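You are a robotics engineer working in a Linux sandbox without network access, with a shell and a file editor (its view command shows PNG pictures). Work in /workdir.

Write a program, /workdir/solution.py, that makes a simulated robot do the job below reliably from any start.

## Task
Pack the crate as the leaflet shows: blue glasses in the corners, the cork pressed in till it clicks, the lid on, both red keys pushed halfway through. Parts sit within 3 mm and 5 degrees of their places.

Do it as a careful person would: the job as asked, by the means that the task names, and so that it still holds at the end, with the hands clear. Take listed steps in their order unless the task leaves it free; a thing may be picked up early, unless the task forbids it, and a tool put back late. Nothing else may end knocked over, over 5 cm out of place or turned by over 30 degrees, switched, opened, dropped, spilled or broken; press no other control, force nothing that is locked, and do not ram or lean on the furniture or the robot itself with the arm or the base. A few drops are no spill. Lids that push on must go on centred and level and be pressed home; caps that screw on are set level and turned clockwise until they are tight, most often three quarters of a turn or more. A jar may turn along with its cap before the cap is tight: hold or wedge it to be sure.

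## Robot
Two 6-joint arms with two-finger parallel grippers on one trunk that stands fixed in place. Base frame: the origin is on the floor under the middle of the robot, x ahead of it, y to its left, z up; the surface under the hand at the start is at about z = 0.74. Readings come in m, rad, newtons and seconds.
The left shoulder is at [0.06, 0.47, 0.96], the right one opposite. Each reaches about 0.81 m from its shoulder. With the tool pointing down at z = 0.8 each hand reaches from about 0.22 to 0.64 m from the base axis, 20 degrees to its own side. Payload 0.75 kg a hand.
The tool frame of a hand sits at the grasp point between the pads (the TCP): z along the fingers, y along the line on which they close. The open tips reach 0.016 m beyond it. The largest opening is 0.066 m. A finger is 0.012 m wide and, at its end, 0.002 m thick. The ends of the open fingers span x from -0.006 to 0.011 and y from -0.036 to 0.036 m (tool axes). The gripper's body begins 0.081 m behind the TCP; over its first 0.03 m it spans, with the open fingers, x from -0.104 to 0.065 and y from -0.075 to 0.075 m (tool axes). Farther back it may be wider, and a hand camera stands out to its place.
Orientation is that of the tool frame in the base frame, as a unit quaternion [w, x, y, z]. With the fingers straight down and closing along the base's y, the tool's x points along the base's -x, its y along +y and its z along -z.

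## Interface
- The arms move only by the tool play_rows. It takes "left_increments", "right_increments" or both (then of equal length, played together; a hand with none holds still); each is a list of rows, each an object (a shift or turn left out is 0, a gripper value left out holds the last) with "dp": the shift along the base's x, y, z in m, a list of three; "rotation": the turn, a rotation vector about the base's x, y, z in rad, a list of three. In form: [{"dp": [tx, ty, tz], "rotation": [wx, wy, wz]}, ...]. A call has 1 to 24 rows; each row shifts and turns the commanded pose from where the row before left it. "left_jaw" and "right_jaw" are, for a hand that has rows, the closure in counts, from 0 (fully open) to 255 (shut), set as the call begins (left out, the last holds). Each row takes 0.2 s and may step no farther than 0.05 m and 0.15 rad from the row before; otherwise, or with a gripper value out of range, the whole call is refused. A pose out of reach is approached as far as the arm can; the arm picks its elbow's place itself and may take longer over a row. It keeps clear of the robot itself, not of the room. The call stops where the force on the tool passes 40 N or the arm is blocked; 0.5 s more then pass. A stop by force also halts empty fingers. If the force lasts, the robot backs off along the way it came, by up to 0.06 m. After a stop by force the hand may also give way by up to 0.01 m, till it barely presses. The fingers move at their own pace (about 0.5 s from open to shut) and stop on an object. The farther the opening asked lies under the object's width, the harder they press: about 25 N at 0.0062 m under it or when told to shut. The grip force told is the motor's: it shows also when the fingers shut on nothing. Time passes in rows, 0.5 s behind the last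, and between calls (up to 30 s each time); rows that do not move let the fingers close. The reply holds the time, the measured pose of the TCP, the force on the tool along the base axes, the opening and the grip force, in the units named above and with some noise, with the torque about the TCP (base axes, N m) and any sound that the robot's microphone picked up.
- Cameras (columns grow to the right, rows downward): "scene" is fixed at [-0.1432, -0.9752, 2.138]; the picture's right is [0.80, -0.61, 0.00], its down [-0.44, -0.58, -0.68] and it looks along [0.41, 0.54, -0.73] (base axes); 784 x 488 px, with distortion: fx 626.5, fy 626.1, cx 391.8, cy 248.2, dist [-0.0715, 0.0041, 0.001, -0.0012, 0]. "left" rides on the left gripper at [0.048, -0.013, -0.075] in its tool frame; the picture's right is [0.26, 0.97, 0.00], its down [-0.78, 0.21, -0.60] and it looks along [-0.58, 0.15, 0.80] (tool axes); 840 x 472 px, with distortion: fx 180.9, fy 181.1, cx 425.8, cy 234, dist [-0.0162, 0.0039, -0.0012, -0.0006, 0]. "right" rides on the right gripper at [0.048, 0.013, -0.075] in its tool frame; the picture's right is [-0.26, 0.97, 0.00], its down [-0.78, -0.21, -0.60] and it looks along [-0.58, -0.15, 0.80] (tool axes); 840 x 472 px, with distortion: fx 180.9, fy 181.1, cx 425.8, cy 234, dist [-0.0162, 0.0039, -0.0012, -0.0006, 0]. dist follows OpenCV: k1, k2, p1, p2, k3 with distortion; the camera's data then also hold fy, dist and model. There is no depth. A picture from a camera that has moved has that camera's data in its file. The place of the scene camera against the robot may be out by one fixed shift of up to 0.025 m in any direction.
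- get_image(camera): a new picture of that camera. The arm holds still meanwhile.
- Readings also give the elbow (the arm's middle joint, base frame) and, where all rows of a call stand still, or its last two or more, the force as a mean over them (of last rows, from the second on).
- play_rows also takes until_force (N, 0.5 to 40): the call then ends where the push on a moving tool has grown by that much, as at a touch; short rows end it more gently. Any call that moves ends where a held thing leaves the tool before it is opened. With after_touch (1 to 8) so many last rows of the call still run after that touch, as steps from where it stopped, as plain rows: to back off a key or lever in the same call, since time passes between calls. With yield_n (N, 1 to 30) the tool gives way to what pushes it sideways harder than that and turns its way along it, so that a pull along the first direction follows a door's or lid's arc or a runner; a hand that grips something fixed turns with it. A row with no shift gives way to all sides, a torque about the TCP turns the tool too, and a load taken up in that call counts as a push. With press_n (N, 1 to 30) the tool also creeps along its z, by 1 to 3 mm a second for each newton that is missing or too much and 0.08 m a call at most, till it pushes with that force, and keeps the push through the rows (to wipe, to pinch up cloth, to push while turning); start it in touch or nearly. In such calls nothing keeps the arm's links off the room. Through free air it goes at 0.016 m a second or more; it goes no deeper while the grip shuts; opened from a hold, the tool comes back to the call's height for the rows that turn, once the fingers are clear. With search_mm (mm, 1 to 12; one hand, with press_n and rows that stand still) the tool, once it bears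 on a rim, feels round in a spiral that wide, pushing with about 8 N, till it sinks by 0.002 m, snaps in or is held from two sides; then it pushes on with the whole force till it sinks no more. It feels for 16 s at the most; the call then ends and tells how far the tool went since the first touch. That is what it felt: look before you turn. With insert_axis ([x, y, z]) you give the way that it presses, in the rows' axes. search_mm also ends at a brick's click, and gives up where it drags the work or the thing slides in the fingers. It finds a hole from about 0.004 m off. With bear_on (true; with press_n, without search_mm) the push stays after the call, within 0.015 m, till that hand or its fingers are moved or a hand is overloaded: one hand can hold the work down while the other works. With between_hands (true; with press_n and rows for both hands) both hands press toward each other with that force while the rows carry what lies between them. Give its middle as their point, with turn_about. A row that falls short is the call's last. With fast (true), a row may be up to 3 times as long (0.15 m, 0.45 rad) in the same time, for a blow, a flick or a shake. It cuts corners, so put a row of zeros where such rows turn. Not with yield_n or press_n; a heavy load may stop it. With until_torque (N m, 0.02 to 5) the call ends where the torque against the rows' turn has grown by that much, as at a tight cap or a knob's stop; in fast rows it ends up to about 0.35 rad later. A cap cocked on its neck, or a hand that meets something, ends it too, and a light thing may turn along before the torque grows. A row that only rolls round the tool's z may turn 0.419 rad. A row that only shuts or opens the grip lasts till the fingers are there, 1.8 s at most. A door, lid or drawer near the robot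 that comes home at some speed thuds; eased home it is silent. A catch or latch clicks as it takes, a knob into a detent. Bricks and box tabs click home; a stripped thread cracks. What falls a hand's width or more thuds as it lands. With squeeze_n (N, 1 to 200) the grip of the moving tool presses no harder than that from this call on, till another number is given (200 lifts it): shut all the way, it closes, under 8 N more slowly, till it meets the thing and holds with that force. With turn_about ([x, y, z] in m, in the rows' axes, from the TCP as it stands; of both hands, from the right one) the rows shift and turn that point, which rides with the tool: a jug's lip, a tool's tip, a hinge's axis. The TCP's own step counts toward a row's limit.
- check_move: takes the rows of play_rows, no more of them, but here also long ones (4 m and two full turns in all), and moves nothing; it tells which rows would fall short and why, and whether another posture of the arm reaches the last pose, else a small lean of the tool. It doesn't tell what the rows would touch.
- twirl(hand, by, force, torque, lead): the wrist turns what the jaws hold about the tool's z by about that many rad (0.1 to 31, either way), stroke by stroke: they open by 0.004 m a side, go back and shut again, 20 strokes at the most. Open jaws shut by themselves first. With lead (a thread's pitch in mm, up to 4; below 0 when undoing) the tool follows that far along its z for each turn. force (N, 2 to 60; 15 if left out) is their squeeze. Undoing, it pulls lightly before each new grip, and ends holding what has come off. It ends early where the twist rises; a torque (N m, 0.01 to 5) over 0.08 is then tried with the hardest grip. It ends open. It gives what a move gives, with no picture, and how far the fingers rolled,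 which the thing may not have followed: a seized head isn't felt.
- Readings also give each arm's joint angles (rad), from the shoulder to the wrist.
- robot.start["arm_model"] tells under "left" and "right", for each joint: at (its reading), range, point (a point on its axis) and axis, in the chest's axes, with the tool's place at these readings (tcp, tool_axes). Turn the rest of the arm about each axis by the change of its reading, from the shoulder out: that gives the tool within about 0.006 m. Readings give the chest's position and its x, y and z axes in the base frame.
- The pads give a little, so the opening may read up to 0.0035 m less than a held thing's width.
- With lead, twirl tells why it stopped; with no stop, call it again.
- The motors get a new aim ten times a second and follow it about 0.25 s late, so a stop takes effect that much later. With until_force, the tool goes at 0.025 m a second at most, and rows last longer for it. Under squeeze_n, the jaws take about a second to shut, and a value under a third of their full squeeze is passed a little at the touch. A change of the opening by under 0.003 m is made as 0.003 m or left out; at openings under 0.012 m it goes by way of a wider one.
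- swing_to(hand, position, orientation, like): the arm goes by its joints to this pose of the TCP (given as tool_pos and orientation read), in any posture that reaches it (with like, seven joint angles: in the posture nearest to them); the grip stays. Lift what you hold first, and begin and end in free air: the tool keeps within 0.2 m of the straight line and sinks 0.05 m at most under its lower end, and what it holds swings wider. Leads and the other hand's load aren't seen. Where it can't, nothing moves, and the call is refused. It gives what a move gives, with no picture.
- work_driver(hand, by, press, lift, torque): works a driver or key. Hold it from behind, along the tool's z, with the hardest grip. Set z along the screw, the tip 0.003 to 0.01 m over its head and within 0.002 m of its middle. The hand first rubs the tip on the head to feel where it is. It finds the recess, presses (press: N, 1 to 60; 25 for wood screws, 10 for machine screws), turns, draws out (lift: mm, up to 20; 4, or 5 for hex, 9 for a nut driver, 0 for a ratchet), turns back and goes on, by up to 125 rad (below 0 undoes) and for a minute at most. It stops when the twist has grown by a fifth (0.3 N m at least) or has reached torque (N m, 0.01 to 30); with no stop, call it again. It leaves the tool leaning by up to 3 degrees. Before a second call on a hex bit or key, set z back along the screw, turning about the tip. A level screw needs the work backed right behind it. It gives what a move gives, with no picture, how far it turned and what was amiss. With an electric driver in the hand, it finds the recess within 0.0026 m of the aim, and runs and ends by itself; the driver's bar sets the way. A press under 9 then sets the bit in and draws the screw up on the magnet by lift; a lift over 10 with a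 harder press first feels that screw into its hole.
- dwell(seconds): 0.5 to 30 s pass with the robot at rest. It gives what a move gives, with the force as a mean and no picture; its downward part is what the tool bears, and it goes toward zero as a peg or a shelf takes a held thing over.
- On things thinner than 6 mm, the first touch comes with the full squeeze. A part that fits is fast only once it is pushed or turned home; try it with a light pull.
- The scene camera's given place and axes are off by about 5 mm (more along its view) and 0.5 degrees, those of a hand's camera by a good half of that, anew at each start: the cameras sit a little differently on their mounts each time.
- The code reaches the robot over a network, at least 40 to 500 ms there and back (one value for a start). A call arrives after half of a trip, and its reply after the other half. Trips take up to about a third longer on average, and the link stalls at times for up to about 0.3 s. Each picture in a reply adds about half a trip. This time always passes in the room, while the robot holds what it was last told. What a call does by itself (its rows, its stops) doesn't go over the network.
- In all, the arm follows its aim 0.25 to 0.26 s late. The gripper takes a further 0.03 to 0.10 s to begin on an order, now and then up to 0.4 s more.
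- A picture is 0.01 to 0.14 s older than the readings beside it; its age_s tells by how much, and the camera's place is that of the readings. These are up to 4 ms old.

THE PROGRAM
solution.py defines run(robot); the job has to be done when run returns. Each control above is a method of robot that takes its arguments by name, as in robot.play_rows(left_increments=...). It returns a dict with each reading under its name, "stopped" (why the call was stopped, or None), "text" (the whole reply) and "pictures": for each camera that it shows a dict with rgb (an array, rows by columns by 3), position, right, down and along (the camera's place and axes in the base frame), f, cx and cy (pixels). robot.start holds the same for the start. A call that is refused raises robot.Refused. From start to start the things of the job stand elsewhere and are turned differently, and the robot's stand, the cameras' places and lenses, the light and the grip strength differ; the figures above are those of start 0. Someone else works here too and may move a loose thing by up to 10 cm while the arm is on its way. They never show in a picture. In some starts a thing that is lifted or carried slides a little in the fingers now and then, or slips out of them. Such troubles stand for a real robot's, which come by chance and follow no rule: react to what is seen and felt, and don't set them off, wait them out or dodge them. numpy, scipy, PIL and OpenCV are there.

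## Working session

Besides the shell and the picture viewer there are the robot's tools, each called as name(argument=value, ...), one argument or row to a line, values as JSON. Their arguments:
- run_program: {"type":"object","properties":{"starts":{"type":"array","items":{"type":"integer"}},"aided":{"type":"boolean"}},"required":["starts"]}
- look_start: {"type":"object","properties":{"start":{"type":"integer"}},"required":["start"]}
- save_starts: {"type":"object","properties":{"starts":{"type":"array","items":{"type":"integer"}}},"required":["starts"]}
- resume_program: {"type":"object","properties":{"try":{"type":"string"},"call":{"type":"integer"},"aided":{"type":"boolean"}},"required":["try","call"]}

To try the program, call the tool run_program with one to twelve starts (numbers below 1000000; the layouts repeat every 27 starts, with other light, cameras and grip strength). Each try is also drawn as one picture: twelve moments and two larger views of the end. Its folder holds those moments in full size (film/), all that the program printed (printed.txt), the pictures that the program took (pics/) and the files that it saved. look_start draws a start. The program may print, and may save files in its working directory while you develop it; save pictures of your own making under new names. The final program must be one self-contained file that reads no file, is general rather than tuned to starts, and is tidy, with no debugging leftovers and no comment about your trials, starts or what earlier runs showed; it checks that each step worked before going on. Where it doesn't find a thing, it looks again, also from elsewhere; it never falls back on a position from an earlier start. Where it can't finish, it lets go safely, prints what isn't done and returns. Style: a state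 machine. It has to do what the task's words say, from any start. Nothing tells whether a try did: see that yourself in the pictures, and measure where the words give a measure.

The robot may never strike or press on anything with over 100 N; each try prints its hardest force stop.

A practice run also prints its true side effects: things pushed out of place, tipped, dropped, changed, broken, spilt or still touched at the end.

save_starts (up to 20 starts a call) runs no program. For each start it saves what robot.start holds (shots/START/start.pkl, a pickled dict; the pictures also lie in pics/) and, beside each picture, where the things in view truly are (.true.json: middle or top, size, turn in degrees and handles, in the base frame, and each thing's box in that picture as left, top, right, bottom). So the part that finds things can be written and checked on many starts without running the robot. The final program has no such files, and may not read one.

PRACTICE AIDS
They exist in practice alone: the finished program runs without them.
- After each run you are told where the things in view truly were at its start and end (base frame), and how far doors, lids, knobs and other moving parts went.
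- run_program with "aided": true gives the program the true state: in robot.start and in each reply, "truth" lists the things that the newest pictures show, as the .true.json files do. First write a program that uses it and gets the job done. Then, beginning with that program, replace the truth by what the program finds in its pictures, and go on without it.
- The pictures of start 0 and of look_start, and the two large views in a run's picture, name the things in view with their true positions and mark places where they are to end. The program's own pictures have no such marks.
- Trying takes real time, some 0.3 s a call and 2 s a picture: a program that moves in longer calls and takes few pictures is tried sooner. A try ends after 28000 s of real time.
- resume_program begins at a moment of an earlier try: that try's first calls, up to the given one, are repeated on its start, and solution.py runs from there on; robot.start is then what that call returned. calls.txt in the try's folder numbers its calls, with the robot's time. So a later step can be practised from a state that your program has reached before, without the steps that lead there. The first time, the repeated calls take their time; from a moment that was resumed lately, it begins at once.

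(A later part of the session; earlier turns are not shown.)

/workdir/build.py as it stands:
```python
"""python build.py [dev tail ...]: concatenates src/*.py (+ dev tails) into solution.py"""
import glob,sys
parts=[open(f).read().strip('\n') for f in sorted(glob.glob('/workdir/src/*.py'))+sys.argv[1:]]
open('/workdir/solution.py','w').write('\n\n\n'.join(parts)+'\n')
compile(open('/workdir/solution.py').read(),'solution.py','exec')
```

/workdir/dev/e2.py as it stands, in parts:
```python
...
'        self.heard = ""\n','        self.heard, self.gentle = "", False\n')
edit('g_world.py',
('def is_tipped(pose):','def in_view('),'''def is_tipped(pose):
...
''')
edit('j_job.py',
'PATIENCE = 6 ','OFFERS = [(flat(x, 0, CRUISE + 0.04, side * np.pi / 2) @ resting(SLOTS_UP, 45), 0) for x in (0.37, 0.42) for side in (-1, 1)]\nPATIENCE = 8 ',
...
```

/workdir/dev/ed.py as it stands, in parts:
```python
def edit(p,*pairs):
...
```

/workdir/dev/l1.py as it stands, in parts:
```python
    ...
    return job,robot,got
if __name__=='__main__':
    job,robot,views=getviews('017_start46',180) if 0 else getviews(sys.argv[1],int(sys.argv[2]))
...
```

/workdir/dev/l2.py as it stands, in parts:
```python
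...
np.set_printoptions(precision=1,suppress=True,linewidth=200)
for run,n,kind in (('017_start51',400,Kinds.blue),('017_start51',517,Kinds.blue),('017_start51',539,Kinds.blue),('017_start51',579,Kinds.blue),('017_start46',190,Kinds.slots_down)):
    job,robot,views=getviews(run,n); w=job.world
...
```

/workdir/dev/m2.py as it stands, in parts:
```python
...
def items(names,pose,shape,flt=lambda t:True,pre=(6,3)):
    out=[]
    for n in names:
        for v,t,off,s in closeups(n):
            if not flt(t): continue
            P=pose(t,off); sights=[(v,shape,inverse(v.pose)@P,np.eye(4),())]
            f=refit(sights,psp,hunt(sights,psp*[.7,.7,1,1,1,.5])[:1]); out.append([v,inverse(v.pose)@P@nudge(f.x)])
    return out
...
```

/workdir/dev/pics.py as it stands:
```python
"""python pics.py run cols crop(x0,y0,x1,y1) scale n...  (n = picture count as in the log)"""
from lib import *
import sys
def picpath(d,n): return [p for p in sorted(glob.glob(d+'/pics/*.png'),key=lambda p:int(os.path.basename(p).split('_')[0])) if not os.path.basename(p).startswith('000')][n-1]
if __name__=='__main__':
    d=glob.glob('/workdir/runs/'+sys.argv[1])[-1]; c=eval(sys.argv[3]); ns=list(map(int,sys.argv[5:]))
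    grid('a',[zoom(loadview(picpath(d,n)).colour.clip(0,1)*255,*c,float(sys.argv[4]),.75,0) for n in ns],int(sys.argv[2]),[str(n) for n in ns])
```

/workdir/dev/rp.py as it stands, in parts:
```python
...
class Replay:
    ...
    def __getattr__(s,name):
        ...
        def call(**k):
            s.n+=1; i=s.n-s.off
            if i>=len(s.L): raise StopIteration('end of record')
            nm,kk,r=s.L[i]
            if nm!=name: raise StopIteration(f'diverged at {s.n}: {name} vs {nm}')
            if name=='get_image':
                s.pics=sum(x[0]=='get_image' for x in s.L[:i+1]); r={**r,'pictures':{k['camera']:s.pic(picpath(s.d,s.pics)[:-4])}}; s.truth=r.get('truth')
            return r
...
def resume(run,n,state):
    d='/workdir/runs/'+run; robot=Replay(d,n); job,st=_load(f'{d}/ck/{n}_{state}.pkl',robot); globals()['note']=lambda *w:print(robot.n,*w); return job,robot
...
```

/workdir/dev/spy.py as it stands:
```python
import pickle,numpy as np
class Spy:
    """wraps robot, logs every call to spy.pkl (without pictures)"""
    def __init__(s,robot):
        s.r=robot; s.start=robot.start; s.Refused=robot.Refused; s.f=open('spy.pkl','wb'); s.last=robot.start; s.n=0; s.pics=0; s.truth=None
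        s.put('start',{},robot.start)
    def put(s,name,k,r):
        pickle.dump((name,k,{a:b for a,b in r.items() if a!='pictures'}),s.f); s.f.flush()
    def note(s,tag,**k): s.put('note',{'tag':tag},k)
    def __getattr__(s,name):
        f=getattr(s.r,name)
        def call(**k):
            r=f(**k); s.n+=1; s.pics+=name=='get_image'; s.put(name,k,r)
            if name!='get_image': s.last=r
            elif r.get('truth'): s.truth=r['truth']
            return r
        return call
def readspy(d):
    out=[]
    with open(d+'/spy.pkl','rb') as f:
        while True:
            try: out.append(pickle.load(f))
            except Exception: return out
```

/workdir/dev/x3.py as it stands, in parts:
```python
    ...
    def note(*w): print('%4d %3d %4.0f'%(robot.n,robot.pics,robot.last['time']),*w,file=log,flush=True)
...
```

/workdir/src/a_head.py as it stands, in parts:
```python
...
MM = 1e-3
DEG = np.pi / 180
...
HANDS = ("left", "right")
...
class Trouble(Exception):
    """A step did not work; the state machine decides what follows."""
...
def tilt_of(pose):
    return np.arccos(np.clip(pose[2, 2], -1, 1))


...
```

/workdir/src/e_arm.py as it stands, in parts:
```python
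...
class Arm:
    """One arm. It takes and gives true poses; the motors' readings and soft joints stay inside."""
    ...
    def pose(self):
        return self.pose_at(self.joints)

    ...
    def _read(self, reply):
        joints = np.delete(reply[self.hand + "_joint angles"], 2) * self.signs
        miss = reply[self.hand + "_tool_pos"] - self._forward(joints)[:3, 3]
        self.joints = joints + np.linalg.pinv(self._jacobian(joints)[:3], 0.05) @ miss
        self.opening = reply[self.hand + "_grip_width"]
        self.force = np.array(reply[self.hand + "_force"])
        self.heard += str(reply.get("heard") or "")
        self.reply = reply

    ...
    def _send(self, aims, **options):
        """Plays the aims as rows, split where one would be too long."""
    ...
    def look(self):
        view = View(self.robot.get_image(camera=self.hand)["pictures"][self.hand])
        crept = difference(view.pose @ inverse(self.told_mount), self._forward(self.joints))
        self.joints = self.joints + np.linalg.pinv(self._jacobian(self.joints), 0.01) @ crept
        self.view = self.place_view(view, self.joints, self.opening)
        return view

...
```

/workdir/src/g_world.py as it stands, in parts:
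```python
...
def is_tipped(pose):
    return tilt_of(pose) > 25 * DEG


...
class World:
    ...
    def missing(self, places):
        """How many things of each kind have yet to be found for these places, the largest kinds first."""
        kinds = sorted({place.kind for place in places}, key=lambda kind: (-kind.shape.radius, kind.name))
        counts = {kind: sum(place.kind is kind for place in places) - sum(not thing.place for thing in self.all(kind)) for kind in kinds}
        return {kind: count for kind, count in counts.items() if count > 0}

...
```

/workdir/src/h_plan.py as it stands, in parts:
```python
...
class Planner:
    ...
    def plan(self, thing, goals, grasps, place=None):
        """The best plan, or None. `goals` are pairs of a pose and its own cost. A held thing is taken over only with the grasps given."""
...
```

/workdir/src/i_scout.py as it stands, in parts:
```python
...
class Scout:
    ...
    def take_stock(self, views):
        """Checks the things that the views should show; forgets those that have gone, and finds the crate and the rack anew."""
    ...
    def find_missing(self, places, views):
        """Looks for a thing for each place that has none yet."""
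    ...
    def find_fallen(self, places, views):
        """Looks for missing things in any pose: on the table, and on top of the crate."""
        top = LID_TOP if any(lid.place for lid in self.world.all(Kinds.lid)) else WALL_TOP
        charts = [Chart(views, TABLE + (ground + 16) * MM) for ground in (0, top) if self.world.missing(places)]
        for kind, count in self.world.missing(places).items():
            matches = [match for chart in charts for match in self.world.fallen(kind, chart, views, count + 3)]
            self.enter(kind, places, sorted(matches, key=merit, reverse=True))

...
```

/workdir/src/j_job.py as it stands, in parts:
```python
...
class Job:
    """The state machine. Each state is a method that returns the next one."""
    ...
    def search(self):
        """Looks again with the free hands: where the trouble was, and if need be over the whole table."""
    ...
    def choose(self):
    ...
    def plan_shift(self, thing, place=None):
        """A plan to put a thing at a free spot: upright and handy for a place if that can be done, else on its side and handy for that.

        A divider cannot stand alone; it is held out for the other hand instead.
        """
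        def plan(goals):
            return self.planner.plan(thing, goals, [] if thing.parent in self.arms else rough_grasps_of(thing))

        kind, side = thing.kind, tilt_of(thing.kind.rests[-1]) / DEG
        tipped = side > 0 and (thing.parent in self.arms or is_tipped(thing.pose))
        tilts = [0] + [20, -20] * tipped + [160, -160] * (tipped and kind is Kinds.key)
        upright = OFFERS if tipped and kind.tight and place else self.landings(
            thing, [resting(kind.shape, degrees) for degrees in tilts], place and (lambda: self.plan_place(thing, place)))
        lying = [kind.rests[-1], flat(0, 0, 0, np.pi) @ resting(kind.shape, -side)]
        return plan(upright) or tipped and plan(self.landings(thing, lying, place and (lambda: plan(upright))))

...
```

```bash
cd /workdir/dev && cat > e3.py <<'EOF'
from ed import edit
edit('g_world.py','    return tilt_of(pose) > 25 * DEG','    return bool(tilt_of(pose) > 25 * DEG)')
edit('j_job.py','tipped = side > 0 and (thing.parent in self.arms or is_tipped(thing.pose))','tipped = bool(side) and (thing.parent in self.arms or is_tipped(thing.pose))')
EOF
python e3.py; cat ed.py; (timeout 550 python p1.py 0 1 2 3 4 5 6 7 8 9 10 11 12 13 > /tmp/p1a.txt 2>&1 & timeout 550 python p1.py 14 15 16 17 18 19 20 21 22 23 24 25 26 > /tmp/p1b.txt 2>&1; wait; cat /tmp/p1a.txt /tmp/p1b.txt)
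```

```text
def edit(p,*pairs):
    p='/workdir/src/'+p; s=open(p).read()
    for a,b in zip(pairs[::2],pairs[1::2]):
        if isinstance(a,tuple):
            i=s.index(a[0]); a=s[i:s.index(a[1],i) if a[1] else None]
        assert s.count(a)==1,(p,s.count(a),a)
        s=s.replace(a,b)
    open(p,'w').write(s)
0 8s *crateL:0.0/0 lidR:4.1/40 keyL:4.2/9 *keyL:9.2/35 keyL:2.0/9
1 5s *crateL:0.0/0 lidR:2.5/36 keyL:3.4/9 keyL:3.4/0
2 5s *crateL:0.0/0 lidR:2.1/36 keyL:9.2/10 keyL:2.8/0
3 8s *crateL:0.1/10 lidR:7.6/48 keyL:4.2/9 *keyL:10.3/29 keyL:2.1/9
4 5s *crateL:0.0/0 via lidR:4.0/44 keyL:9.9/9 keyL:2.2/9
5 7s *crateL:0.1/10 lidR:1.7/32 keyL:4.8/10 *keyL:7.6/25 keyL:2.0/9
6 5s *keyL:3.1/5 *crateL:1.3/20 *rackL:0.0/10 *rackL:0.0/0 lidR:5.2/48 keyL:3.6/20 keyL:2.0/9
7 6s *keyL:2.4/4 *crateR:0.1/10 lidR:1.0/24 keyL:3.6/20 keyL:4.1/20
8 5s *crateL:0.0/0 via lidR:2.6/36 keyL:3.3/9 keyL:3.8/0
9 5s *crateL:0.0/0 via lidR:2.8/36 keyL:3.2/20 keyL:2.1/0
10 28s *crateR:0.0/0 *rackL:0.0/10 *rackL:0.0/0 lidR:4.3/44 keyL:4.7/20 *keyL:19.6/25 *keyL:8.7/19 keyL:4.3/19
11 6s *keyL:4.9/14 *crateL:0.1/10 via lidR:2.5/36 keyL:3.3/20 keyL:5.4/10
12 5s *crateL:0.0/0 via lidR:14.4/51 keyL:4.1/20 keyL:2.7/9
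13 8s *keyL:2.2/4 *crateL:1.3/20 *rackL:0.8/0 *rackL:0.5/0 lidR:3.4/40 keyL:3.4/20 *keyL:12.0/45 keyL:2.0/9
14 7s *crateL:0.0/0 lidR:3.0/40 keyL:4.2/9 *keyL:16.6/45 keyL:2.1/9
15 7s *crateL:0.0/0 lidR:1.8/32 keyL:3.8/9 *keyL:8.0/30 keyL:2.0/9
16 8s *crateL:0.0/0 via lidR:5.1/51 keyL:4.4/20 *keyL:9.3/35 keyL:2.0/9
17 33s *crateL:0.0/0 lidR:3.8/40 keyL:3.3/9 *keyL:17.2/15 *keyL:8.7/19 keyL:4.3/19
18 6s *keyL:3.0/4 *crateL:0.1/0 via lidR:3.3/40 keyL:3.6/20 keyL:2.4/0
19 6s *keyR:2.6/0 *crateL:0.0/0 lidR:3.0/40 keyR:4.4/0 keyL:2.5/9
20 8s *crateR:0.1/0 lidR:2.3/36 keyR:7.9/29 *keyL:11.5/0 keyL:2.1/9
21 5s *crateL:0.0/0 lidR:4.1/40 keyL:3.3/20 keyL:2.8/0
22 7s *crateL:0.0/0 lidR:3.8/40 keyL:3.2/20 *keyL:11.7/40 keyL:2.1/9
23 5s *crateL:0.0/0 via lidR:5.1/48 keyL:3.5/20 keyL:3.5/0
24 6s *keyR:3.1/9 *keyL:2.2/4 *crateL:1.3/20 *rackL:1.3/10 *rackL:0.5/0 lidR:4.5/44 keyR:2.6/9 keyL:2.6/9
25 5s *crateL:0.0/0 via lidR:2.8/36 keyL:3.2/20 keyL:2.8/0
26 5s *crateL:0.0/0 via lidR:3.7/44 keyL:3.3/9 keyL:2.3/9
```

```bash
cd /workdir/dev && cat > l3.py <<'EOF'
from rp import *
import rp,sys
np.set_printoptions(precision=1,suppress=True,linewidth=200)
def views_after(run,n,state='search'):
    job,robot=resume(run,n,state); views=[]
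    for a in job.arms: a.gentle=False
    L=robot.L; i=n-robot.off+1
    nxt=min([int(os.path.basename(p).split('_')[0]) for p in glob.glob(f'/workdir/runs/{run}/ck/*.pkl') if int(os.path.basename(p).split('_')[0])>n]+[10**6])
    while robot.n<nxt and i<len(L):
        nm,k,r=L[i]; i+=1
        if nm=='get_image': views.append(job.pilot.look(job.arms[HANDS.index(k['camera'])]))
        else:
            robot.n+=1
            for a in job.arms:
                if a.hand+'_tool_pos' in r: a._read(r)
    return job,robot,views
if __name__=='__main__':
  for run,n in (('017_start51',400),('017_start51',517),('017_start51',539),('017_start51',579),('017_start46',190)):
    job,robot,views=views_after(run,n); w=job.world
    w.things=[t for t in w.things if not isinstance(t.parent,Arm)]
    print(run,n,len(views),[ (t['name'],t['centre'],t['yaw'],t['tilt']) for t in robot.truth if t['tilt'] not in(0,180)])
    t0=time.time()
    job.scout.take_stock(views); job.scout.find_missing(job.todo,views); print('missing',{k.name:c for k,c in w.missing(job.todo).items()},time.time()-t0)
    job.scout.find_fallen(job.todo,views); print('missing',{k.name:c for k,c in w.missing(job.todo).items()},time.time()-t0)
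    try:
        job.choose(); p=job.plan; print('PLAN',p.cost,p.arm.hand,p.thing.kind.name,p.thing.middle,p.goal[:3,3],tilt_of(p.goal)/DEG,bool(p.place),time.time()-t0)
    except Trouble as e: print('TROUBLE',e)
EOF
timeout 550 python l3.py 2>&1 | grep -v "track" | cut -c1-260
```

```text
017_start51 400 2 [('blue cordial glass', [0.587, -0.158, 0.768], 36.0, 77)]
missing {'blue glass': 1} 1.352949619293213
found blue glass 0.52 0.99 [ 586.  -163.6  768.8] 77
missing {} 4.830873250961304
PLAN 1.1665098729092256 right blue glass [ 0.6 -0.3  0.8] [0.4 0.1 0.7] 8.537736462515939e-07 True 5.062632322311401
017_start51 517 8 [('blue cordial glass', [0.586, -0.157, 0.769], 35.0, 77), ('blue cordial glass', [0.62, -0.196, 0.768], 34.0, 78)]
missing {'blue glass': 2} 4.147757530212402
found blue glass 0.53 0.99 [ 619.  -201.9  766.4] 79
found blue glass 0.53 0.99 [ 584.5 -162.7  767.2] 74
missing {} 18.421035051345825
PLAN 16.909516867718107 right blue glass [ 0.6 -0.2  0.8] [ 0.4 -0.3  0.8] 87.4 False 72.99556016921997
017_start51 539 8 [('blue cordial glass', [0.586, -0.157, 0.769], 35.0, 77), ('blue cordial glass', [0.62, -0.196, 0.768], 34.0, 78)]
missing {'blue glass': 2} 4.2862937450408936
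found blue glass 0.52 0.98 [ 618.7 -201.5  767.2] 79
found blue glass 0.51 1.0 [ 584.4 -161.5  767.6] 80
missing {} 18.47852897644043
PLAN 14.980385860671976 right blue glass [ 0.6 -0.2  0.8] [ 0.4 -0.3  0.8] 87.4 False 67.26460886001587
017_start51 579 8 [('blue cordial glass', [0.586, -0.157, 0.769], 35.0, 77), ('blue cordial glass', [0.62, -0.196, 0.768], 34.0, 78)]
missing {'blue glass': 2} 4.097078323364258
found blue glass 0.55 0.99 [ 587.2 -162.8  766.5] 106
found blue glass 0.5 0.98 [ 619.9 -202.2  766.7] 108
missing {} 16.812495946884155
PLAN 15.19575475120155 right blue glass [ 0.6 -0.2  0.8] [ 0.4 -0.3  0.8] 87.4 False 114.563894033432
017_start46 190 4 [('card divider', [0.459, 0.135, 0.741], -43.0, 90)]
found divider with its slots down 0.8 1.0 [625.9 295.7 771.6] 0
found blue glass 0.59 0.72 [ 547.  -330.5  775.5] 2
found orange glass 0.61 0.94 [ 478.8 -201.4  777.1] 0
found orange glass 0.59 0.98 [ 481.2 -268.2  776.9] 1
found orange glass 0.52 0.97 [ 483.1 -334.3  777.5] 1
found key 0.74 0.99 [ 329.8 -201.   745.1] 4
missing {} 3.7713265419006348
missing {} 3.771440267562866
PLAN 12.005609777995783 left divider with its slots down [0.6 0.3 0.8] [ 0.3 -0.   0.7] 0.2546985100776614 True 3.9032950401306152
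```

```bash
cd /workdir/dev && cat > inject.py <<'EOF'
# exec'd inside run(): SPEC = {start: (kinds kept in todo or None, [(kind name, nth lift, phase, share)])}
_start=int(re.search(r'start(\d+)',os.getcwd()).group(1))
if _start in SPEC:
    _keep,_drops=SPEC[_start]
    if _keep is not None:
        job.todo=[p for i,p in enumerate(job.todo) if i in _keep]
    def _install(job=job,drops=list(_drops)):
        lifts={}; st={'n':None}; grip0=Job.grip; follow0=Arm.follow
        def grip(self):
            k=self.plan.thing.kind.name; st['n']=0; st['kind']=k; st['counted']=False
            return grip0(self)
        grip.__name__='grip'; Job.grip=grip
        def follow(self,path,free=True):
            load=job.world.load(self)
            if load is not None and st['n'] is not None:
                if not st['counted']: lifts[st['kind']]=lifts.get(st['kind'],0)+1; st['counted']=True
                st['n']+=1
                for d in drops:
                    if d[0] in st['kind'] and d[1]==lifts[st['kind']] and d[2]==st['n']:
                        drops.remove(d); cut=max(1,int(len(path)*d[3]))
                        follow0(self,path[:cut],free); note('INJECT drop',st['kind'],self.pose[:3,3]/MM)
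                        self._send([self.aim]*4,**{self.hand+'_jaw':0}); self._send([self.aim]*4,**{self.hand+'_jaw':255})
                        raise Trouble('injected slip')
            follow0(self,path,free)
        Arm.follow=follow
    _install()
EOF
cat > mode.py <<'EOF'
SPEC={60:([6,7,8,9],[('blue',1,2,.6),('blue',4,3,.3)]),
      61:([6,7,10,11],[('blue',1,2,1),('orange',1,2,.5)]),
      62:([0,1,2],[('slots up',1,3,.3)]),
      63:([4,5],[('flask',1,3,.3),('cork',1,2,1)])}
exec(open('/workdir/dev/inject.py').read(),{**globals(),'job':job,'SPEC':SPEC,'note':note})
EOF
cd .. && python build.py dev/x3.py && grep -n "note=\|globals()\['note'\]" dev/x3.py && free -m
```

```text
27:    globals()['note']=note; os.makedirs('ck',exist_ok=True)
               total        used        free      shared  buff/cache   available
Mem:            3984         364        3444          13         403        3620
Swap:              0           0           0
```

```bash
cd /workdir/dev && python - <<'EOF'
s=open('inject.py').read()
s=s.replace("""        job.todo=[p for i,p in enumerate(job.todo) if i in _keep]
""","""        job.todo=[job.todo[i] for i in _keep]+[p for i,p in enumerate(job.todo) if i not in _keep]
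        _rest=len(job.todo)-len(_keep); _choose=Job.choose
        def choose(self):
            return self.finish if len(self.todo)<=_rest else _choose(self)
        Job.choose=choose
""")
open('inject.py','w').write(s)
EOF
cat > show.py <<'EOF'
import sys,re,glob
pat=r'take|trouble|INJECT|found|TRUE|check|not done|END|Error|Traceback|down|File' if len(sys.argv)<3 else sys.argv[2]
for f in sorted(glob.glob(f'/workdir/runs/{sys.argv[1]}*/log.txt')):
    print('==',f.split('/')[-2]); started=False
    for l in open(f):
        started|=' take ' in l or 'trouble' in l or 'Trace' in l
        if started and re.search(pat,l) and 'not done' not in l: print(l.rstrip()[:190])
EOF
```

```text
(no output)
```

run_program(
  starts=[60,61,62,63],
  aided=true,
)

```text
start 60: the program ran to its end; ended at 818 s after 402 calls; force stops 0; side effects: cordial glass is still touched; picture: runs/018_start60/film.png
truly, at the start (base frame, m): plywood crate middle [0.559, 0.023, 0.798], turned -89.0 degrees; crate lid middle [0.762, -0.274, 0.757], turned -90.0 degrees; card divider middle [0.578, 0.26, 0.769], turned -90.0 degrees; card divider middle [0.612, 0.26, 0.769], turned -90.0 degrees; card divider middle [0.646, 0.26, 0.769], turned -90.0 degrees; card divider middle [0.68, 0.26, 0.769], turned -90.0 degrees; green flask middle [0.393, 0.305, 0.769], turned 68.0 degrees; red lid key middle [0.386, 0.128, 0.748], turned 34.0 degrees; red lid key middle [0.369, 0.231, 0.748], turned 152.0 degrees; blue cordial glass middle [0.588, -0.181, 0.779], turned 90.0 degrees; blue cordial glass middle [0.588, -0.247, 0.779], turned 90.0 degrees; blue cordial glass middle [0.588, -0.313, 0.779], turned 90.0 degrees; blue cordial glass middle [0.588, -0.379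, 0.779], turned 90.0 degrees; orange cordial glass middle [0.522, -0.181, 0.779], turned 90.0 degrees; orange cordial glass middle [0.522, -0.247, 0.779], turned 90.0 degrees; orange cordial glass middle [0.522, -0.313, 0.779], turned 90.0 degrees
truly, at the end (base frame, m): plywood crate middle [0.308, 0.0, 0.798], turned -90.0 degrees; crate lid middle [0.762, -0.274, 0.757], turned -90.0 degrees; card divider middle [0.578, 0.26, 0.769], turned -90.0 degrees; card divider middle [0.612, 0.26, 0.769], turned -90.0 degrees; card divider middle [0.646, 0.26, 0.769], turned -90.0 degrees; card divider middle [0.68, 0.26, 0.769], turned -90.0 degrees; green flask middle [0.393, 0.305, 0.769], turned 68.0 degrees; red lid key middle [0.266, 0.199, 0.748], turned 30.0 degrees; red lid key middle [0.369, 0.231, 0.748], turned 152.0 degrees; blue cordial glass middle [0.363, 0.055, 0.783], turned 89.0 degrees; blue cordial glass middle [0.266, -0.199, 0.843], turned 26.0 degrees; blue cordial glass middle [0.254, 0.055, 0.783], turned -105.0 degrees; blue cordial glass middle [0.361, -0.054, 0.783], turned -13.0 degrees; orange cordial glass middle [0.523, -0.181, 0.779], turned 91.0 degrees; orange cordial glass middle [0.522, -0.247, 0.779], turned 90.0 degrees; orange cordial glass middle [0.522, -0.313, 0.779], turned 90.0 degrees

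start 61: the program ran to its end; ended at 699 s after 331 calls; force stops 0; side effects: none; picture: runs/018_start61/film.png
truly, at the start (base frame, m): plywood crate middle [0.507, -0.028, 0.798], turned -95.0 degrees; crate lid middle [0.703, -0.342, 0.757], turned -86.0 degrees; card divider middle [0.528, 0.21, 0.769], turned -90.0 degrees; card divider middle [0.562, 0.21, 0.769], turned -90.0 degrees; card divider middle [0.596, 0.21, 0.769], turned -90.0 degrees; card divider middle [0.63, 0.21, 0.769], turned -90.0 degrees; green flask middle [0.52, 0.338, 0.773], turned -83.0 degrees; red lid key middle [0.327, 0.081, 0.748], turned 123.0 degrees; red lid key middle [0.691, 0.355, 0.748], turned -1.0 degrees; blue cordial glass middle [0.531, -0.222, 0.779], turned 94.0 degrees; blue cordial glass middle [0.535, -0.288, 0.779], turned 94.0 degrees; blue cordial glass middle [0.54, -0.354, 0.779], turned 94.0 degrees; blue cordial glass middle [0.544, -0.419, 0.779], turned 94.0 degrees; orange cordial glass middle [0.465, -0.226, 0.779], turned 94.0 degrees; orange cordial glass middle [0.47, -0.292, 0.779], turned 94.0 degrees; orange cordial glass middle [0.474, -0.358, 0.779], turned 94.0 degrees
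truly, at the end (base frame, m): plywood crate middle [0.314, -0.002, 0.798], turned -90.0 degrees; crate lid middle [0.703, -0.342, 0.757], turned -86.0 degrees; card divider middle [0.528, 0.21, 0.769], turned -90.0 degrees; card divider middle [0.562, 0.21, 0.769], turned -90.0 degrees; card divider middle [0.596, 0.21, 0.769], turned -90.0 degrees; card divider middle [0.63, 0.21, 0.769], turned -90.0 degrees; green flask middle [0.52, 0.338, 0.773], turned -83.0 degrees; red lid key middle [0.271, 0.196, 0.748], turned 33.0 degrees; red lid key middle [0.691, 0.355, 0.748], turned -1.0 degrees; blue cordial glass middle [0.369, 0.053, 0.783], turned 169.0 degrees; blue cordial glass middle [0.257, 0.054, 0.783], turned -101.0 degrees; blue cordial glass middle [0.54, -0.354, 0.779], turned 94.0 degrees; blue cordial glass middle [0.544, -0.419, 0.779], turned 94.0 degrees; orange cordial glass middle [0.313, 0.055, 0.783], turned 143.0 degrees; orange cordial glass middle [0.369, -0.003, 0.783], turned -162.0 degrees; orange cordial glass middle [0.474, -0.358, 0.779], turned 94.0 degrees

start 62: the program ran to its end; ended at 640 s after 297 calls; force stops 0; side effects: none; picture: runs/018_start62/film.png
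truly, at the start (base frame, m): plywood crate middle [0.464, 0.066, 0.798], turned -92.0 degrees; crate lid middle [0.714, -0.23, 0.757], turned -79.0 degrees; card divider middle [0.532, 0.297, 0.769], turned -92.0 degrees; card divider middle [0.566, 0.296, 0.769], turned -92.0 degrees; card divider middle [0.6, 0.296, 0.769], turned -92.0 degrees; card divider middle [0.634, 0.295, 0.769], turned -92.0 degrees; green flask middle [0.423, 0.391, 0.773], turned 162.0 degrees; red lid key middle [0.361, 0.302, 0.748], turned 149.0 degrees; red lid key middle [0.392, 0.212, 0.748], turned 141.0 degrees; blue cordial glass middle [0.537, -0.132, 0.779], turned 84.0 degrees; blue cordial glass middle [0.531, -0.197, 0.779], turned 84.0 degrees; blue cordial glass middle [0.524, -0.263, 0.779], turned 84.0 degrees; blue cordial glass middle [0.517, -0.329, 0.779], turned 84.0 degrees; orange cordial glass middle [0.472, -0.125, 0.779], turned 84.0 degrees; orange cordial glass middle [0.465, -0.191, 0.779], turned 84.0 degrees; orange cordial glass middle [0.458, -0.256, 0.779], turned 84.0 degrees
truly, at the end (base frame, m): plywood crate middle [0.308, 0.004, 0.798], turned -89.0 degrees; crate lid middle [0.714, -0.23, 0.757], turned -79.0 degrees; card divider middle [0.281, 0.004, 0.769], turned -89.0 degrees; card divider middle [0.336, 0.004, 0.769], turned -89.0 degrees; card divider middle [0.309, -0.023, 0.769], turned 1.0 degrees; card divider middle [0.631, 0.295, 0.769], turned -92.0 degrees; green flask middle [0.421, 0.392, 0.773], turned 163.0 degrees; red lid key middle [0.361, 0.302, 0.748], turned 149.0 degrees; red lid key middle [0.392, 0.212, 0.748], turned 141.0 degrees; blue cordial glass middle [0.537, -0.132, 0.779], turned 84.0 degrees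; blue cordial glass middle [0.531, -0.197, 0.779], turned 84.0 degrees; blue cordial glass middle [0.524, -0.263, 0.779], turned 84.0 degrees; blue cordial glass middle [0.517, -0.329, 0.779], turned 84.0 degrees; orange cordial glass middle [0.472, -0.125, 0.779], turned 84.0 degrees; orange cordial glass middle [0.465, -0.191, 0.779], turned 84.0 degrees; orange cordial glass middle [0.458, -0.256, 0.779], turned 84.0 degrees

start 63: the program ran to its end; ended at 721 s after 282 calls; force stops 0; side effects: cordial flask is still touched; cordial cork is still touched; picture: runs/018_start63/film.png
truly, at the start (base frame, m): plywood crate middle [0.494, 0.046, 0.798], turned -91.0 degrees; crate lid middle [0.723, -0.243, 0.757], turned -81.0 degrees; card divider middle [0.528, 0.31, 0.769], turned -90.0 degrees; card divider middle [0.562, 0.31, 0.769], turned -90.0 degrees; card divider middle [0.596, 0.31, 0.769], turned -90.0 degrees; card divider middle [0.63, 0.31, 0.769], turned -90.0 degrees; green flask middle [0.288, 0.342, 0.769], turned -144.0 degrees; red lid key middle [0.513, 0.187, 0.753], turned -44.0 degrees; red lid key middle [0.35, 0.186, 0.748], turned 57.0 degrees; blue cordial glass middle [0.548, -0.117, 0.779], turned 87.0 degrees; blue cordial glass middle [0.544, -0.183, 0.779], turned 87.0 degrees; blue cordial glass middle [0.54, -0.249, 0.779], turned 87.0 degrees; blue cordial glass middle [0.536, -0.315, 0.779], turned 87.0 degrees; orange cordial glass middle [0.482, -0.113, 0.779], turned 87.0 degrees; orange cordial glass middle [0.478, -0.179, 0.779], turned 87.0 degrees; orange cordial glass middle [0.474, -0.245, 0.779], turned 87.0 degrees
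truly, at the end (base frame, m): plywood crate middle [0.306, 0.002, 0.798], turned -89.0 degrees; crate lid middle [0.723, -0.243, 0.757], turned -81.0 degrees; card divider middle [0.528, 0.31, 0.769], turned -90.0 degrees; card divider middle [0.562, 0.31, 0.769], turned -90.0 degrees; card divider middle [0.596, 0.31, 0.769], turned -90.0 degrees; card divider middle [0.63, 0.31, 0.769], turned -90.0 degrees; green flask middle [0.374, 0.452, 0.949], turned 33.0 degrees; red lid key middle [0.513, 0.187, 0.753], turned -44.0 degrees; red lid key middle [0.35, 0.186, 0.748], turned 57.0 degrees; blue cordial glass middle [0.548, -0.117, 0.779], turned 87.0 degrees; blue cordial glass middle [0.544, -0.183, 0.779], turned 87.0 degrees; blue cordial glass middle [0.54, -0.249, 0.779], turned 87.0 degrees; blue cordial glass middle [0.536, -0.315, 0.779], turned 87.0 degrees; orange cordial glass middle [0.482, -0.113, 0.779], turned 87.0 degrees; orange cordial glass middle [0.478, -0.179, 0.779], turned 87.0 degrees; orange cordial glass middle [0.474, -0.245, 0.779], turned 87.0 degrees
```

```bash
cd /workdir/dev && python show.py 018
```

```text
== 018_start60
  27  12   58 trouble: the crate is not in sight
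  36  16   78 trouble: the crate is not in sight
  72  33  166 found lid 0.73 0.91 [766.5 -273.2 755.2] 0
  72  33  166 found blue glass 0.59 0.96 [593.4 -179.8 778.1] 0
  72  33  166 found blue glass 0.59 0.92 [592.8 -246.9 777.2] 1
  72  33  166 found blue glass 0.57 0.8 [593.7 -312.5 778.4] 1
  72  33  166 found blue glass 0.56 0.81 [593.9 -378.8 778.2] 1
  72  33  166 found orange glass 0.63 0.86 [527.0 -179.8 778.0] 0
  72  33  166 found orange glass 0.58 0.96 [527.3 -245.9 778.3] 0
  72  33  166 found orange glass 0.54 0.83 [526.9 -378.4 779.1] 2
  72  33  166 found orange glass 0.49 0.89 [527.3 -311.5 779.0] 1
  72  33  166 found flask 0.5 0.93 [395.1 305.6 771.0] 1
  72  33  166 found key 0.75 0.98 [389.2 128.5 748.4] 1
  72  33  166 found key 0.69 0.98 [371.6 231.9 748.6] 1
  72  33  166 found cork 0.65 0.96 [437.9 371.3 749.5] 3
  72  33  166 take key left 2.9 [389.2 128.5 748.4] lean 5 stretch 0.504 to [270.0 200.0 748.0]
  99  35  226   down [-0.6 0.7 -1.4 0.1 0.2 0.0] 52.8 [-1.7 2.8 11.6]
 102  36  230   TRUE red lid key [266.0 199.0 748.0] 30.0 0
 102  36  230 take crate left 1.2 [562.7 24.3 797.8] lean 20 stretch 0.569 to [310.0 0.0 740.0]
 129  43  282 take blue glass right 1.1 [593.4 -179.8 778.1] lean 20 stretch 0.566 to [365.2 56.0 747.5]
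 141  45  302 INJECT drop blue glass [591.7 -182.9 881.5]
 143  45  305 trouble: injected slip
 151  47  318 found blue glass 0.68 0.68 [589.8 -181.4 781.4] 0
 151  47  318 take blue glass right 1.1 [589.8 -181.4 781.4] lean 20 stretch 0.565 to [365.2 56.0 747.5]
 174  52  357   check blue glass True [-4.9 -1.2 -1.1 0.1 -0.2 -0.0]
 174  52  357   TRUE blue cordial glass [50.0 53.0 43.0] yaw 75.0 tilt 0 crate [3.5 1.4 0.1]
 174  52  357 take blue glass left 2.6 [360.6 55.3 781.4] lean 10 stretch 0.487 to [365.4 56.5 747.5]
 200  57  404   check blue glass True [0.4 0.5 -1.1 1.0 0.3 -0.0]
 200  57  404   TRUE blue cordial glass [55.0 55.0 43.0] yaw -1.0 tilt 0 crate [3.4 0.4 -0.0]
 200  57  404 take blue glass right 0.9 [591.0 -246.0 779.7] lean 22 stretch 0.524 to [256.4 55.4 747.5]
 218  59  438 INJECT drop blue glass [534.7 -156.3 939.5]
 220  59  442 trouble: injected slip
 227  61  453 found blue glass 0.57 0.9 [535.3 10.7 763.0] 102
 227  61  453 take blue glass right 0.9 [592.7 -314.7 777.3] lean 20 stretch 0.502 to [256.4 55.4 747.5]
 252  66  501   check blue glass True [-4.3 -0.1 -1.0 0.2 -0.3 0.0]
 252  66  501   TRUE blue cordial glass [-60.0 54.0 43.0] yaw -16.0 tilt 0 crate [-0.2 0.2 0.2]
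 252  66  501 take blue glass left 3.0 [248.3 54.9 781.5] lean 0 stretch 0.463 to [252.6 55.0 747.5]
 285  71  556   check blue glass True [0.7 -0.6 -1.8 -1.3 1.7 0.0]
 285  71  556   TRUE blue cordial glass [-54.0 55.0 43.0] yaw -15.0 tilt 0 crate [3.4 -0.2 -0.0]
 285  71  556 take blue glass right 1.1 [593.5 -381.6 777.0] lean 10 stretch 0.512 to [366.4 -55.3 747.5]
 312  76  608   check blue glass True [-2.6 1.1 -0.4 -0.6 -0.2 -0.0]
 312  76  608   TRUE blue cordial glass [52.0 -54.0 43.0] yaw 1.0 tilt 0 crate [-1.3 -0.2 0.1]
 312  76  608 take blue glass right 2.6 [359.2 -53.9 782.1] lean 10 stretch 0.478 to [361.8 -55.1 747.5]
 340  81  653   check blue glass True [-1.9 0.9 -0.3 -0.7 -0.1 0.0]
 340  81  653   TRUE blue cordial glass [53.0 -54.0 43.0] yaw 77.0 tilt 0 crate [-0.8 -0.4 0.1]
 340  81  653 take blue glass left 16.5 [535.3 10.7 763.0] lean 40 stretch 0.507 to [270.0 -260.0 740.0]
 348  82  674 trouble: the blue glass is out of reach
 368  90  744 take blue glass left 11.7 [532.9 20.6 758.1] lean 30 stretch 0.534 to [270.0 -260.0 740.0]
 384  92  788 trouble: the left arm fell short
 386  92  792 trouble: there is no free way for the left hand
 387  92  793 trouble: there is no free way for the left hand
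 388  92  794 trouble: there is no free way for the left hand
 389  92  796 trouble: there is no free way for the left hand
 390  92  798 trouble: there is no free way for the left hand
 391  92  799 trouble: there is no free way for the left hand
 394  92  805 trouble: the left arm fell short
 398  92  811 trouble: the left arm fell short
 402  92  818 trouble: the left arm fell short
 402  92  818 END cpu 128.581233844
== 018_start61
  39  17   90 take key left 2.3 [325.8 82.9 746.3] lean 4 stretch 0.477 to [270.0 200.0 748.0]
  53  19  138 trouble: the left arm was stopped: stopped in row 11 (left hand): the held thing left the tool; the commanded pose is now the measured one
  68  23  169 found key 0.67 0.9 [269.7 197.5 747.2] 1
  68  23  169 found orange glass 0.48 0.64 [429.3 -55.4 824.4] 146
  68  23  169 found cork 0.78 0.9 [559.0 -114.5 803.3] 153
  68  23  169 take crate left 3.1 [506.1 -25.2 797.8] lean 30 stretch 0.538 to [310.0 0.0 740.0]
  96  30  239 take cork right 7.1 [374.5 -83.7 803.3] lean 25 stretch 0.563 to [278.7 -255.0 752.4]
 100  31  248 trouble: the cork is not where it was
 114  35  284 found orange glass 0.56 0.96 [478.9 -418.6 781.4] 1
 114  35  284 found cork 0.61 0.93 [267.3 174.0 759.4] 23
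 134  43  336 take blue glass right 0.9 [532.6 -219.2 777.9] lean 20 stretch 0.502 to [368.7 55.7 747.6]
 145  45  361 INJECT drop blue glass [533.4 -219.7 939.4]
 147  45  365 trouble: injected slip
 154  47  376 found blue glass 0.72 0.83 [532.8 -217.3 779.9] 0
 172  55  415 take blue glass right 0.9 [533.3 -217.2 778.9] lean 20 stretch 0.504 to [369.0 55.9 747.6]
 198  60  464   check blue glass True [-0.1 0.5 -0.8 -0.3 0.5 -0.0]
 198  60  464   TRUE blue cordial glass [55.0 55.0 43.0] yaw 79.0 tilt 0 crate [0.1 2.2 0.0]
 198  60  464 take blue glass right 0.9 [537.3 -284.2 778.6] lean 20 stretch 0.474 to [259.1 55.2 747.5]
 223  65  508   check blue glass True [-1.4 0.7 -0.6 0.1 -0.1 0.0]
 223  65  508   TRUE blue cordial glass [-57.0 56.0 43.0] yaw -11.0 tilt 0 crate [-1.2 2.3 0.1]
 223  65  508 take orange glass right 5.0 [466.4 -224.2 777.5] lean 18 stretch 0.463 to [312.6 55.3 747.5]
 237  67  532 INJECT drop orange glass [467.7 -221.8 893.7]
 239  67  535 trouble: injected slip
 246  69  549 found orange glass 0.65 0.54 [470.2 -227.3 778.6] 1
 246  69  549 take orange glass right 5.0 [470.2 -227.3 778.6] lean 20 stretch 0.467 to [312.6 55.3 747.5]
 273  74  596   check orange glass True [-2.8 -0.9 -0.7 0.6 -0.2 -0.0]
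 273  74  596   TRUE orange cordial glass [-4.0 53.0 43.0] yaw -82.0 tilt 0 crate [0.2 2.1 -0.1]
 273  74  596 take orange glass right 7.5 [311.4 54.2 781.8] lean 20 stretch 0.562 to [314.2 55.1 747.5]
 278  75  607 take orange glass right 11.1 [309.4 54.5 781.5] lean 29 stretch 0.556 to [314.2 55.1 747.5]
 303  80  646   check orange glass True [-0.4 2.0 -0.5 0.0 0.2 -0.0]
 303  80  646   TRUE orange cordial glass [-1.0 57.0 43.0] yaw 53.0 tilt 0 crate [0.0 2.7 -0.0]
 303  80  646 take orange glass right 1.0 [470.6 -288.2 780.0] lean 9 stretch 0.448 to [369.0 0.6 747.5]
 329  85  692   check orange glass True [0.1 0.1 -0.9 0.2 0.1 0.0]
 329  85  692   TRUE orange cordial glass [55.0 -1.0 43.0] yaw -72.0 tilt 0 crate [0.3 2.3 0.0]
 331  85  698 END cpu 80.28061754
== 018_start62
  38  17   80 take crate left 0.0 [467.4 61.2 797.8] lean 0 stretch 0.521 to [310.0 0.0 740.0]
  65  24  144 take divider with its slots up left 0.2 [536.7 293.3 769.0] lean 0 stretch 0.507 to [338.9 2.5 747.5]
  78  26  170 INJECT drop divider with its slots up [516.4 215.5 918.0]
  80  26  173 trouble: injected slip
  87  28  184 found divider with its slots up 0.82 1.0 [331.4 -48.7 813.5] 118
  87  28  184 take divider with its slots up right 12.2 [331.4 -48.7 813.5] lean 31 stretch 0.461 to [270.0 -239.0 741.5]
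  91  29  199 trouble: the divider with its slots up is not where it was
 104  33  230 found divider with its slots up 0.72 1.0 [535.4 226.7 774.8] 50
 123  41  278 take divider with its slots up left 0.2 [568.5 292.1 767.8] lean 1 stretch 0.535 to [338.9 2.2 747.3]
 157  51  350   check divider with its slots up True [0.2 0.3 0.5 0.2 0.1 -0.1]
 157  51  350   TRUE card divider [28.0 -0.5 29.0] yaw 0.0 tilt 0 crate [2.8 -3.9 -0.5]
 157  51  350 trouble: no divider with its slots up is in sight
 181  59  394 trouble: no divider with its slots up is in sight
 201  67  448 trouble: no divider with its slots up is in sight
 221  75  502 found divider with its slots up 0.79 1.0 [516.6 221.2 767.1] 0
 221  75  502 take divider with its slots up left 0.3 [516.6 221.2 767.1] lean 0 stretch 0.52 to [283.8 1.0 747.3]
 255  85  566   check divider with its slots up True [-0.4 -0.2 0.3 0.2 -0.1 -0.0]
 255  85  566   TRUE card divider [-27.0 -0.5 29.0] yaw 0.0 tilt 0 crate [3.5 -3.6 -0.4]
 255  85  566 take divider with its slots down left 8.2 [602.3 291.1 769.6] lean 30 stretch 0.546 to [311.8 -27.1 747.5]
 293  95  626   check divider with its slots down True [0.2 0.3 -0.5 0.1 -0.2 -0.3]
 293  95  626   TRUE card divider [0.5 -27.0 29.0] yaw -90.0 tilt 180 crate [3.3 -3.9 -0.2]
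 297  95  640 END cpu 121.018161329
== 018_start63
  38  17   89 take crate left 0.0 [496.8 44.2 797.8] lean 0 stretch 0.552 to [310.0 0.0 740.0]
  65  24  159 take flask left 2.8 [292.5 340.9 770.6] lean 21 stretch 0.33 to [308.5 0.4 747.5]
  80  26  192 INJECT drop flask [322.3 287.7 945.3]
  82  26  196 trouble: injected slip
  89  28  210 found flask 0.66 0.81 [325.9 288.0 766.2] 1
  89  28  210 take flask left 1.3 [325.9 288.0 766.2] lean 19 stretch 0.361 to [308.2 0.0 747.7]
 133  38  282   check flask True [0.7 -0.8 0.1 -0.4 0.7 0.0]
 133  38  282   TRUE green flask [2.0 -0.0 37.0] yaw 88.0 tilt 0 crate [2.9 -0.0 -0.6]
 133  38  282 take cork left 1.6 [429.8 468.9 748.8] lean 3 stretch 0.37 to [308.9 1.0 796.7]
 148  40  315 INJECT drop cork [433.4 468.6 899.9]
 150  40  318 trouble: injected slip
 158  42  331 found cork 0.75 0.91 [421.8 509.5 746.8] 5
 158  42  331 take cork left 1.8 [421.8 509.5 746.8] lean 6 stretch 0.367 to [308.9 1.0 796.7]
 190  48  398 trouble: the cork does not click
 228  58  484 trouble: the cork does not click
 244  64  520 trouble: the cork is out of reach
 253  68  562 trouble: the cork is out of reach
 262  72  603 trouble: the cork is out of reach
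 271  76  646 trouble: the cork is out of reach
 281  80  690 trouble: the cork is out of reach
 282  80  721 END cpu 168.877403366
```

```bash
cd /workdir/dev && sed -n '/INJECT drop cork/,$p' ../runs/018_start63/log.txt | grep -v "not done" | cut -c1-230 | head -70; grep -n -i "heard\|snap\|click" ../runs/018_start63/calls.txt | head; python - <<'EOF'
from spy import readspy
L=readspy('/workdir/runs/018_start63')
for i,(n,k,r) in enumerate(L):
    if r.get('heard') : print(i,n,r['heard'])
EOF
```

```text
 148  40  315 INJECT drop cork [433.4 468.6 899.9]
 150  40  318 trouble: injected slip
 158  42  331   track rack 0.78 tint 1.0 660 [1.7 -0.2 0.9] [-0.0 -0.2 0.1]
 158  42  331 found cork 0.75 0.91 [421.8 509.5 746.8] 5
 158  42  331 take cork left 1.8 [421.8 509.5 746.8] lean 6 stretch 0.367 to [308.9 1.0 796.7]
 162  43  341   track cork 0.8 0.73 tint 0.91 40 [-1.0 1.5 0.6] [-0.4 0.2 0.0]
 164  44  344   track cork 0.77 0.64 tint 0.91 82 [-0.1 -0.4 -0.5] [-4.2 0.0 -0.0]
 168  44  351   shut [0.1 -0.3 0.8 -0.0 0.2 0.3] opening 24.5 [-0.2 0.8 0.8]
 173  44  368   watcher True [500.8 -104.9 886.7] [0.1 0.6 -0.8]
 175  46  368   compare 63/31 75/432 0/0 79/168 [0.3 -0.1 0.8 -1.0 -2.8 0.2] [-0.2 -0.3 -0.4 0.0 0.0 -0.1] [-1.2 0.1 -2.0 -0.1 0.1 -0.1]
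 178  48  371   compare 67/30 77/459 47/46 79/152 [-1.0 -0.1 2.5 -0.3 -0.5 0.0] [0.4 0.2 -0.2 -0.1 0.1 0.1] [-0.8 0.2 -1.6 -0.2 0.2 -0.1]
 182  48  377   brink [0.4 0.0 -1.2 0.1 -0.2 -0.0] [0.1 1.8 1.5]
 186  48  383   probe [-0.5 0.6 -0.3 0.2 -0.1 -0.1] [-2.0 3.7 1.5]
 187  48  386   pressed 9 [-1.1 0.5 1.0 0.2 -0.1 -0.4] [-1.5 1.6 5.1] 
 188  48  390   pressed 14 [-1.3 1.4 -0.3 0.2 -0.1 -0.4] [0.1 0.1 2.1] 
 189  48  394   pressed 20 [-2.8 3.1 -1.9 0.6 0.2 -0.4] [-1.4 4.7 0.8] 
 190  48  398   pressed 27 [-4.8 5.8 -13.6 1.6 0.6 -0.7] [-1.6 1.7 -1.9] 
 190  48  398 trouble: the cork does not click
 199  50  418   track crate 0.76 tint 0.95 667 [-0.0 -0.9 -0.5] [-0.1 -0.3 -0.1]
 199  50  418   track orange glass 0.63 0.56 tint 0.97 88 [0.6 -2.1 -0.0] [-0.3 0.0 -0.0]
 199  50  418   track orange glass 0.62 0.48 tint 1.0 86 [0.9 -3.7 -1.3] [-0.9 0.1 -0.0]
 199  50  418   track key 0.78 0.69 tint 0.99 30 [2.0 -1.0 -0.4] [0.5 0.2 -0.5]
 207  54  435   track crate 0.69 tint 0.96 1147 [0.2 -0.2 0.9] [-0.7 0.3 0.2]
 207  54  435   track blue glass 0.66 0.55 tint 0.88 202 [-0.7 0.3 2.7] [0.1 -0.5 -0.0]
 207  54  435   track blue glass 0.54 0.49 tint 0.95 357 [-0.2 0.7 -0.7] [-0.2 0.2 -0.0]
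 207  54  435   track blue glass 0.61 0.5 tint 0.91 290 [-0.4 0.4 2.1] [-0.3 -0.2 -0.0]
 207  54  435   track blue glass 0.54 0.42 tint 0.9 353 [-1.9 1.4 -0.3] [0.9 0.8 -0.0]
 207  54  435   track orange glass 0.66 0.45 tint 0.79 211 [-0.0 0.6 0.8] [-1.2 -0.3 -0.0]
 207  54  435   track orange glass 0.59 0.45 tint 0.91 285 [-0.4 1.0 2.3] [-1.4 -0.6 -0.0]
 207  54  435   track orange glass 0.55 0.47 tint 0.98 320 [-1.2 -1.2 1.5] [-0.7 0.2 -0.0]
 207  54  435   track orange glass 0.56 0.43 tint 0.98 268 [-1.0 -0.6 -0.3] [-0.5 0.8 -0.0]
 207  54  435   track key 0.78 0.69 tint 0.99 30 [0.1 0.2 -0.1] [0.8 0.1 -0.2]
 211  54  454   watcher True [528.0 -137.6 891.0] [0.1 0.6 -0.8]
 213  56  454   compare 46/31 72/419 0/0 79/161 [-3.4 -0.0 -4.4 0.6 2.9 -0.1] [-0.3 0.0 -0.8 0.8 0.0 -0.2] [-1.4 0.6 -2.2 -0.2 0.2 -0.2]
 213  56  454   compare 70/40 73/412 0/0 79/161 [-3.2 -0.1 -19.2 0.4 -5.0 -0.0] [-0.3 0.0 -0.8 0.8 0.0 -0.2] [-1.4 0.6 -2.2 -0.2 0.2 -0.2]
 216  58  457   compare 62/40 75/463 56/46 78/145 [-0.7 0.2 1.9 0.3 0.7 -0.1] [0.5 -0.2 -0.1 0.0 0.1 0.1] [-0.7 0.1 -1.9 -0.1 0.3 -0.1]
 220  58  464   brink [0.8 -0.3 -0.6 -0.1 1.2 0.1] [0.4 -0.6 -0.6]
 224  58  469   probe [-1.0 0.2 0.1 0.0 1.6 -0.2] [-0.8 1.3 6.3]
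 225  58  473   pressed 9 [-2.9 1.2 1.3 0.3 1.8 -0.4] [-0.8 -0.3 7.3] 
 226  58  477   pressed 14 [-2.9 1.4 1.3 0.4 1.8 -0.6] [-1.2 1.6 1.2] 
 227  58  480   pressed 20 [-3.0 1.7 1.5 0.4 1.8 -0.5] [-1.8 3.5 0.7] 
 228  58  484   pressed 27 [-2.9 1.7 1.2 0.2 1.7 -0.3] [-1.3 1.5 5.1] 
 228  58  484 trouble: the cork does not click
 236  60  503   track crate 0.76 tint 0.97 722 [-0.6 -0.5 -0.6] [-0.5 -0.3 -0.2]
 236  60  503   track blue glass 0.67 0.45 tint 0.97 74 [2.2 -2.4 -2.8] [-0.1 -0.2 -0.0]
 236  60  503   track orange glass 0.59 0.51 tint 0.94 60 [-0.4 -0.2 -0.1] [1.5 0.1 0.0]
 236  60  503   track key 0.78 0.73 tint 0.99 63 [-0.5 2.3 -3.3] [0.5 -1.4 0.1]
 244  64  520   track crate 0.71 tint 0.97 1194 [0.4 0.4 0.3] [0.3 -0.1 0.0]
 244  64  520   track lid 0.75 tint 0.97 501 [-0.2 0.7 1.3] [0.4 0.2 0.2]
 244  64  520   track blue glass 0.65 0.49 tint 0.89 332 [-0.9 0.6 1.3] [-0.6 0.3 -0.0]
 244  64  520   track blue glass 0.64 0.49 tint 0.95 300 [0.1 -1.2 0.1] [-0.0 -0.3 0.0]
 244  64  520   track blue glass 0.64 0.48 tint 0.87 278 [0.8 -0.9 -2.7] [0.2 0.4 0.0]
 244  64  520   track blue glass 0.67 0.47 tint 0.88 266 [1.8 -1.4 0.4] [-0.3 -0.9 0.0]
 244  64  520   track orange glass 0.56 0.36 tint 0.86 385 [0.1 0.9 1.5] [-0.2 -0.0 -0.0]
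 244  64  520   track orange glass 0.58 0.45 tint 0.96 367 [0.2 -0.1 0.5] [0.5 0.4 -0.0]
 244  64  520   track orange glass 0.57 0.46 tint 0.96 371 [0.9 0.5 -0.2] [0.8 0.5 0.0]
 244  64  520   track orange glass 0.5 0.44 tint 0.98 220 [0.3 -0.0 0.1] [0.1 -0.2 0.0]
 244  64  520   track key 0.79 0.65 tint 0.97 104 [-0.5 -1.8 3.8] [-0.2 -1.5 0.2]
 244  64  520 trouble: the cork is out of reach
 253  68  562   track crate 0.68 tint 0.98 492 [0.5 0.3 2.2] [-0.2 0.2 0.1]
 253  68  562   track lid 0.76 tint 1.0 317 [1.2 0.8 0.1] [-0.1 -0.5 -0.4]
 253  68  562   track blue glass 0.67 0.61 tint 0.87 92 [0.3 0.0 -1.5] [-0.1 0.0 -0.0]
 253  68  562   track blue glass 0.62 0.51 tint 0.98 221 [-2.2 2.1 2.2] [-0.2 -0.4 0.0]
 253  68  562   track blue glass 0.67 0.51 tint 0.94 92 [-0.2 0.1 0.3] [-0.1 -0.1 -0.0]
 253  68  562   track blue glass 0.59 0.45 tint 0.93 336 [-1.5 1.2 -0.4] [-0.2 1.1 0.0]
 253  68  562   track orange glass 0.68 0.46 tint 0.73 186 [-1.0 1.2 -0.8] [0.4 0.9 0.0]
 253  68  562   track orange glass 0.67 0.44 tint 0.83 183 [-0.8 1.5 -1.3] [0.7 0.4 -0.0]
 253  68  562   track orange glass 0.6 0.43 tint 0.97 171 [-0.8 -0.0 -1.9] [-0.0 0.6 -0.0]
 253  68  562   track orange glass 0.58 0.44 tint 0.98 259 [0.4 -0.8 -0.5] [-1.3 -0.1 -0.0]
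 253  68  562 trouble: the cork is out of reach
81 play_rows thud
149 play_rows thud
```

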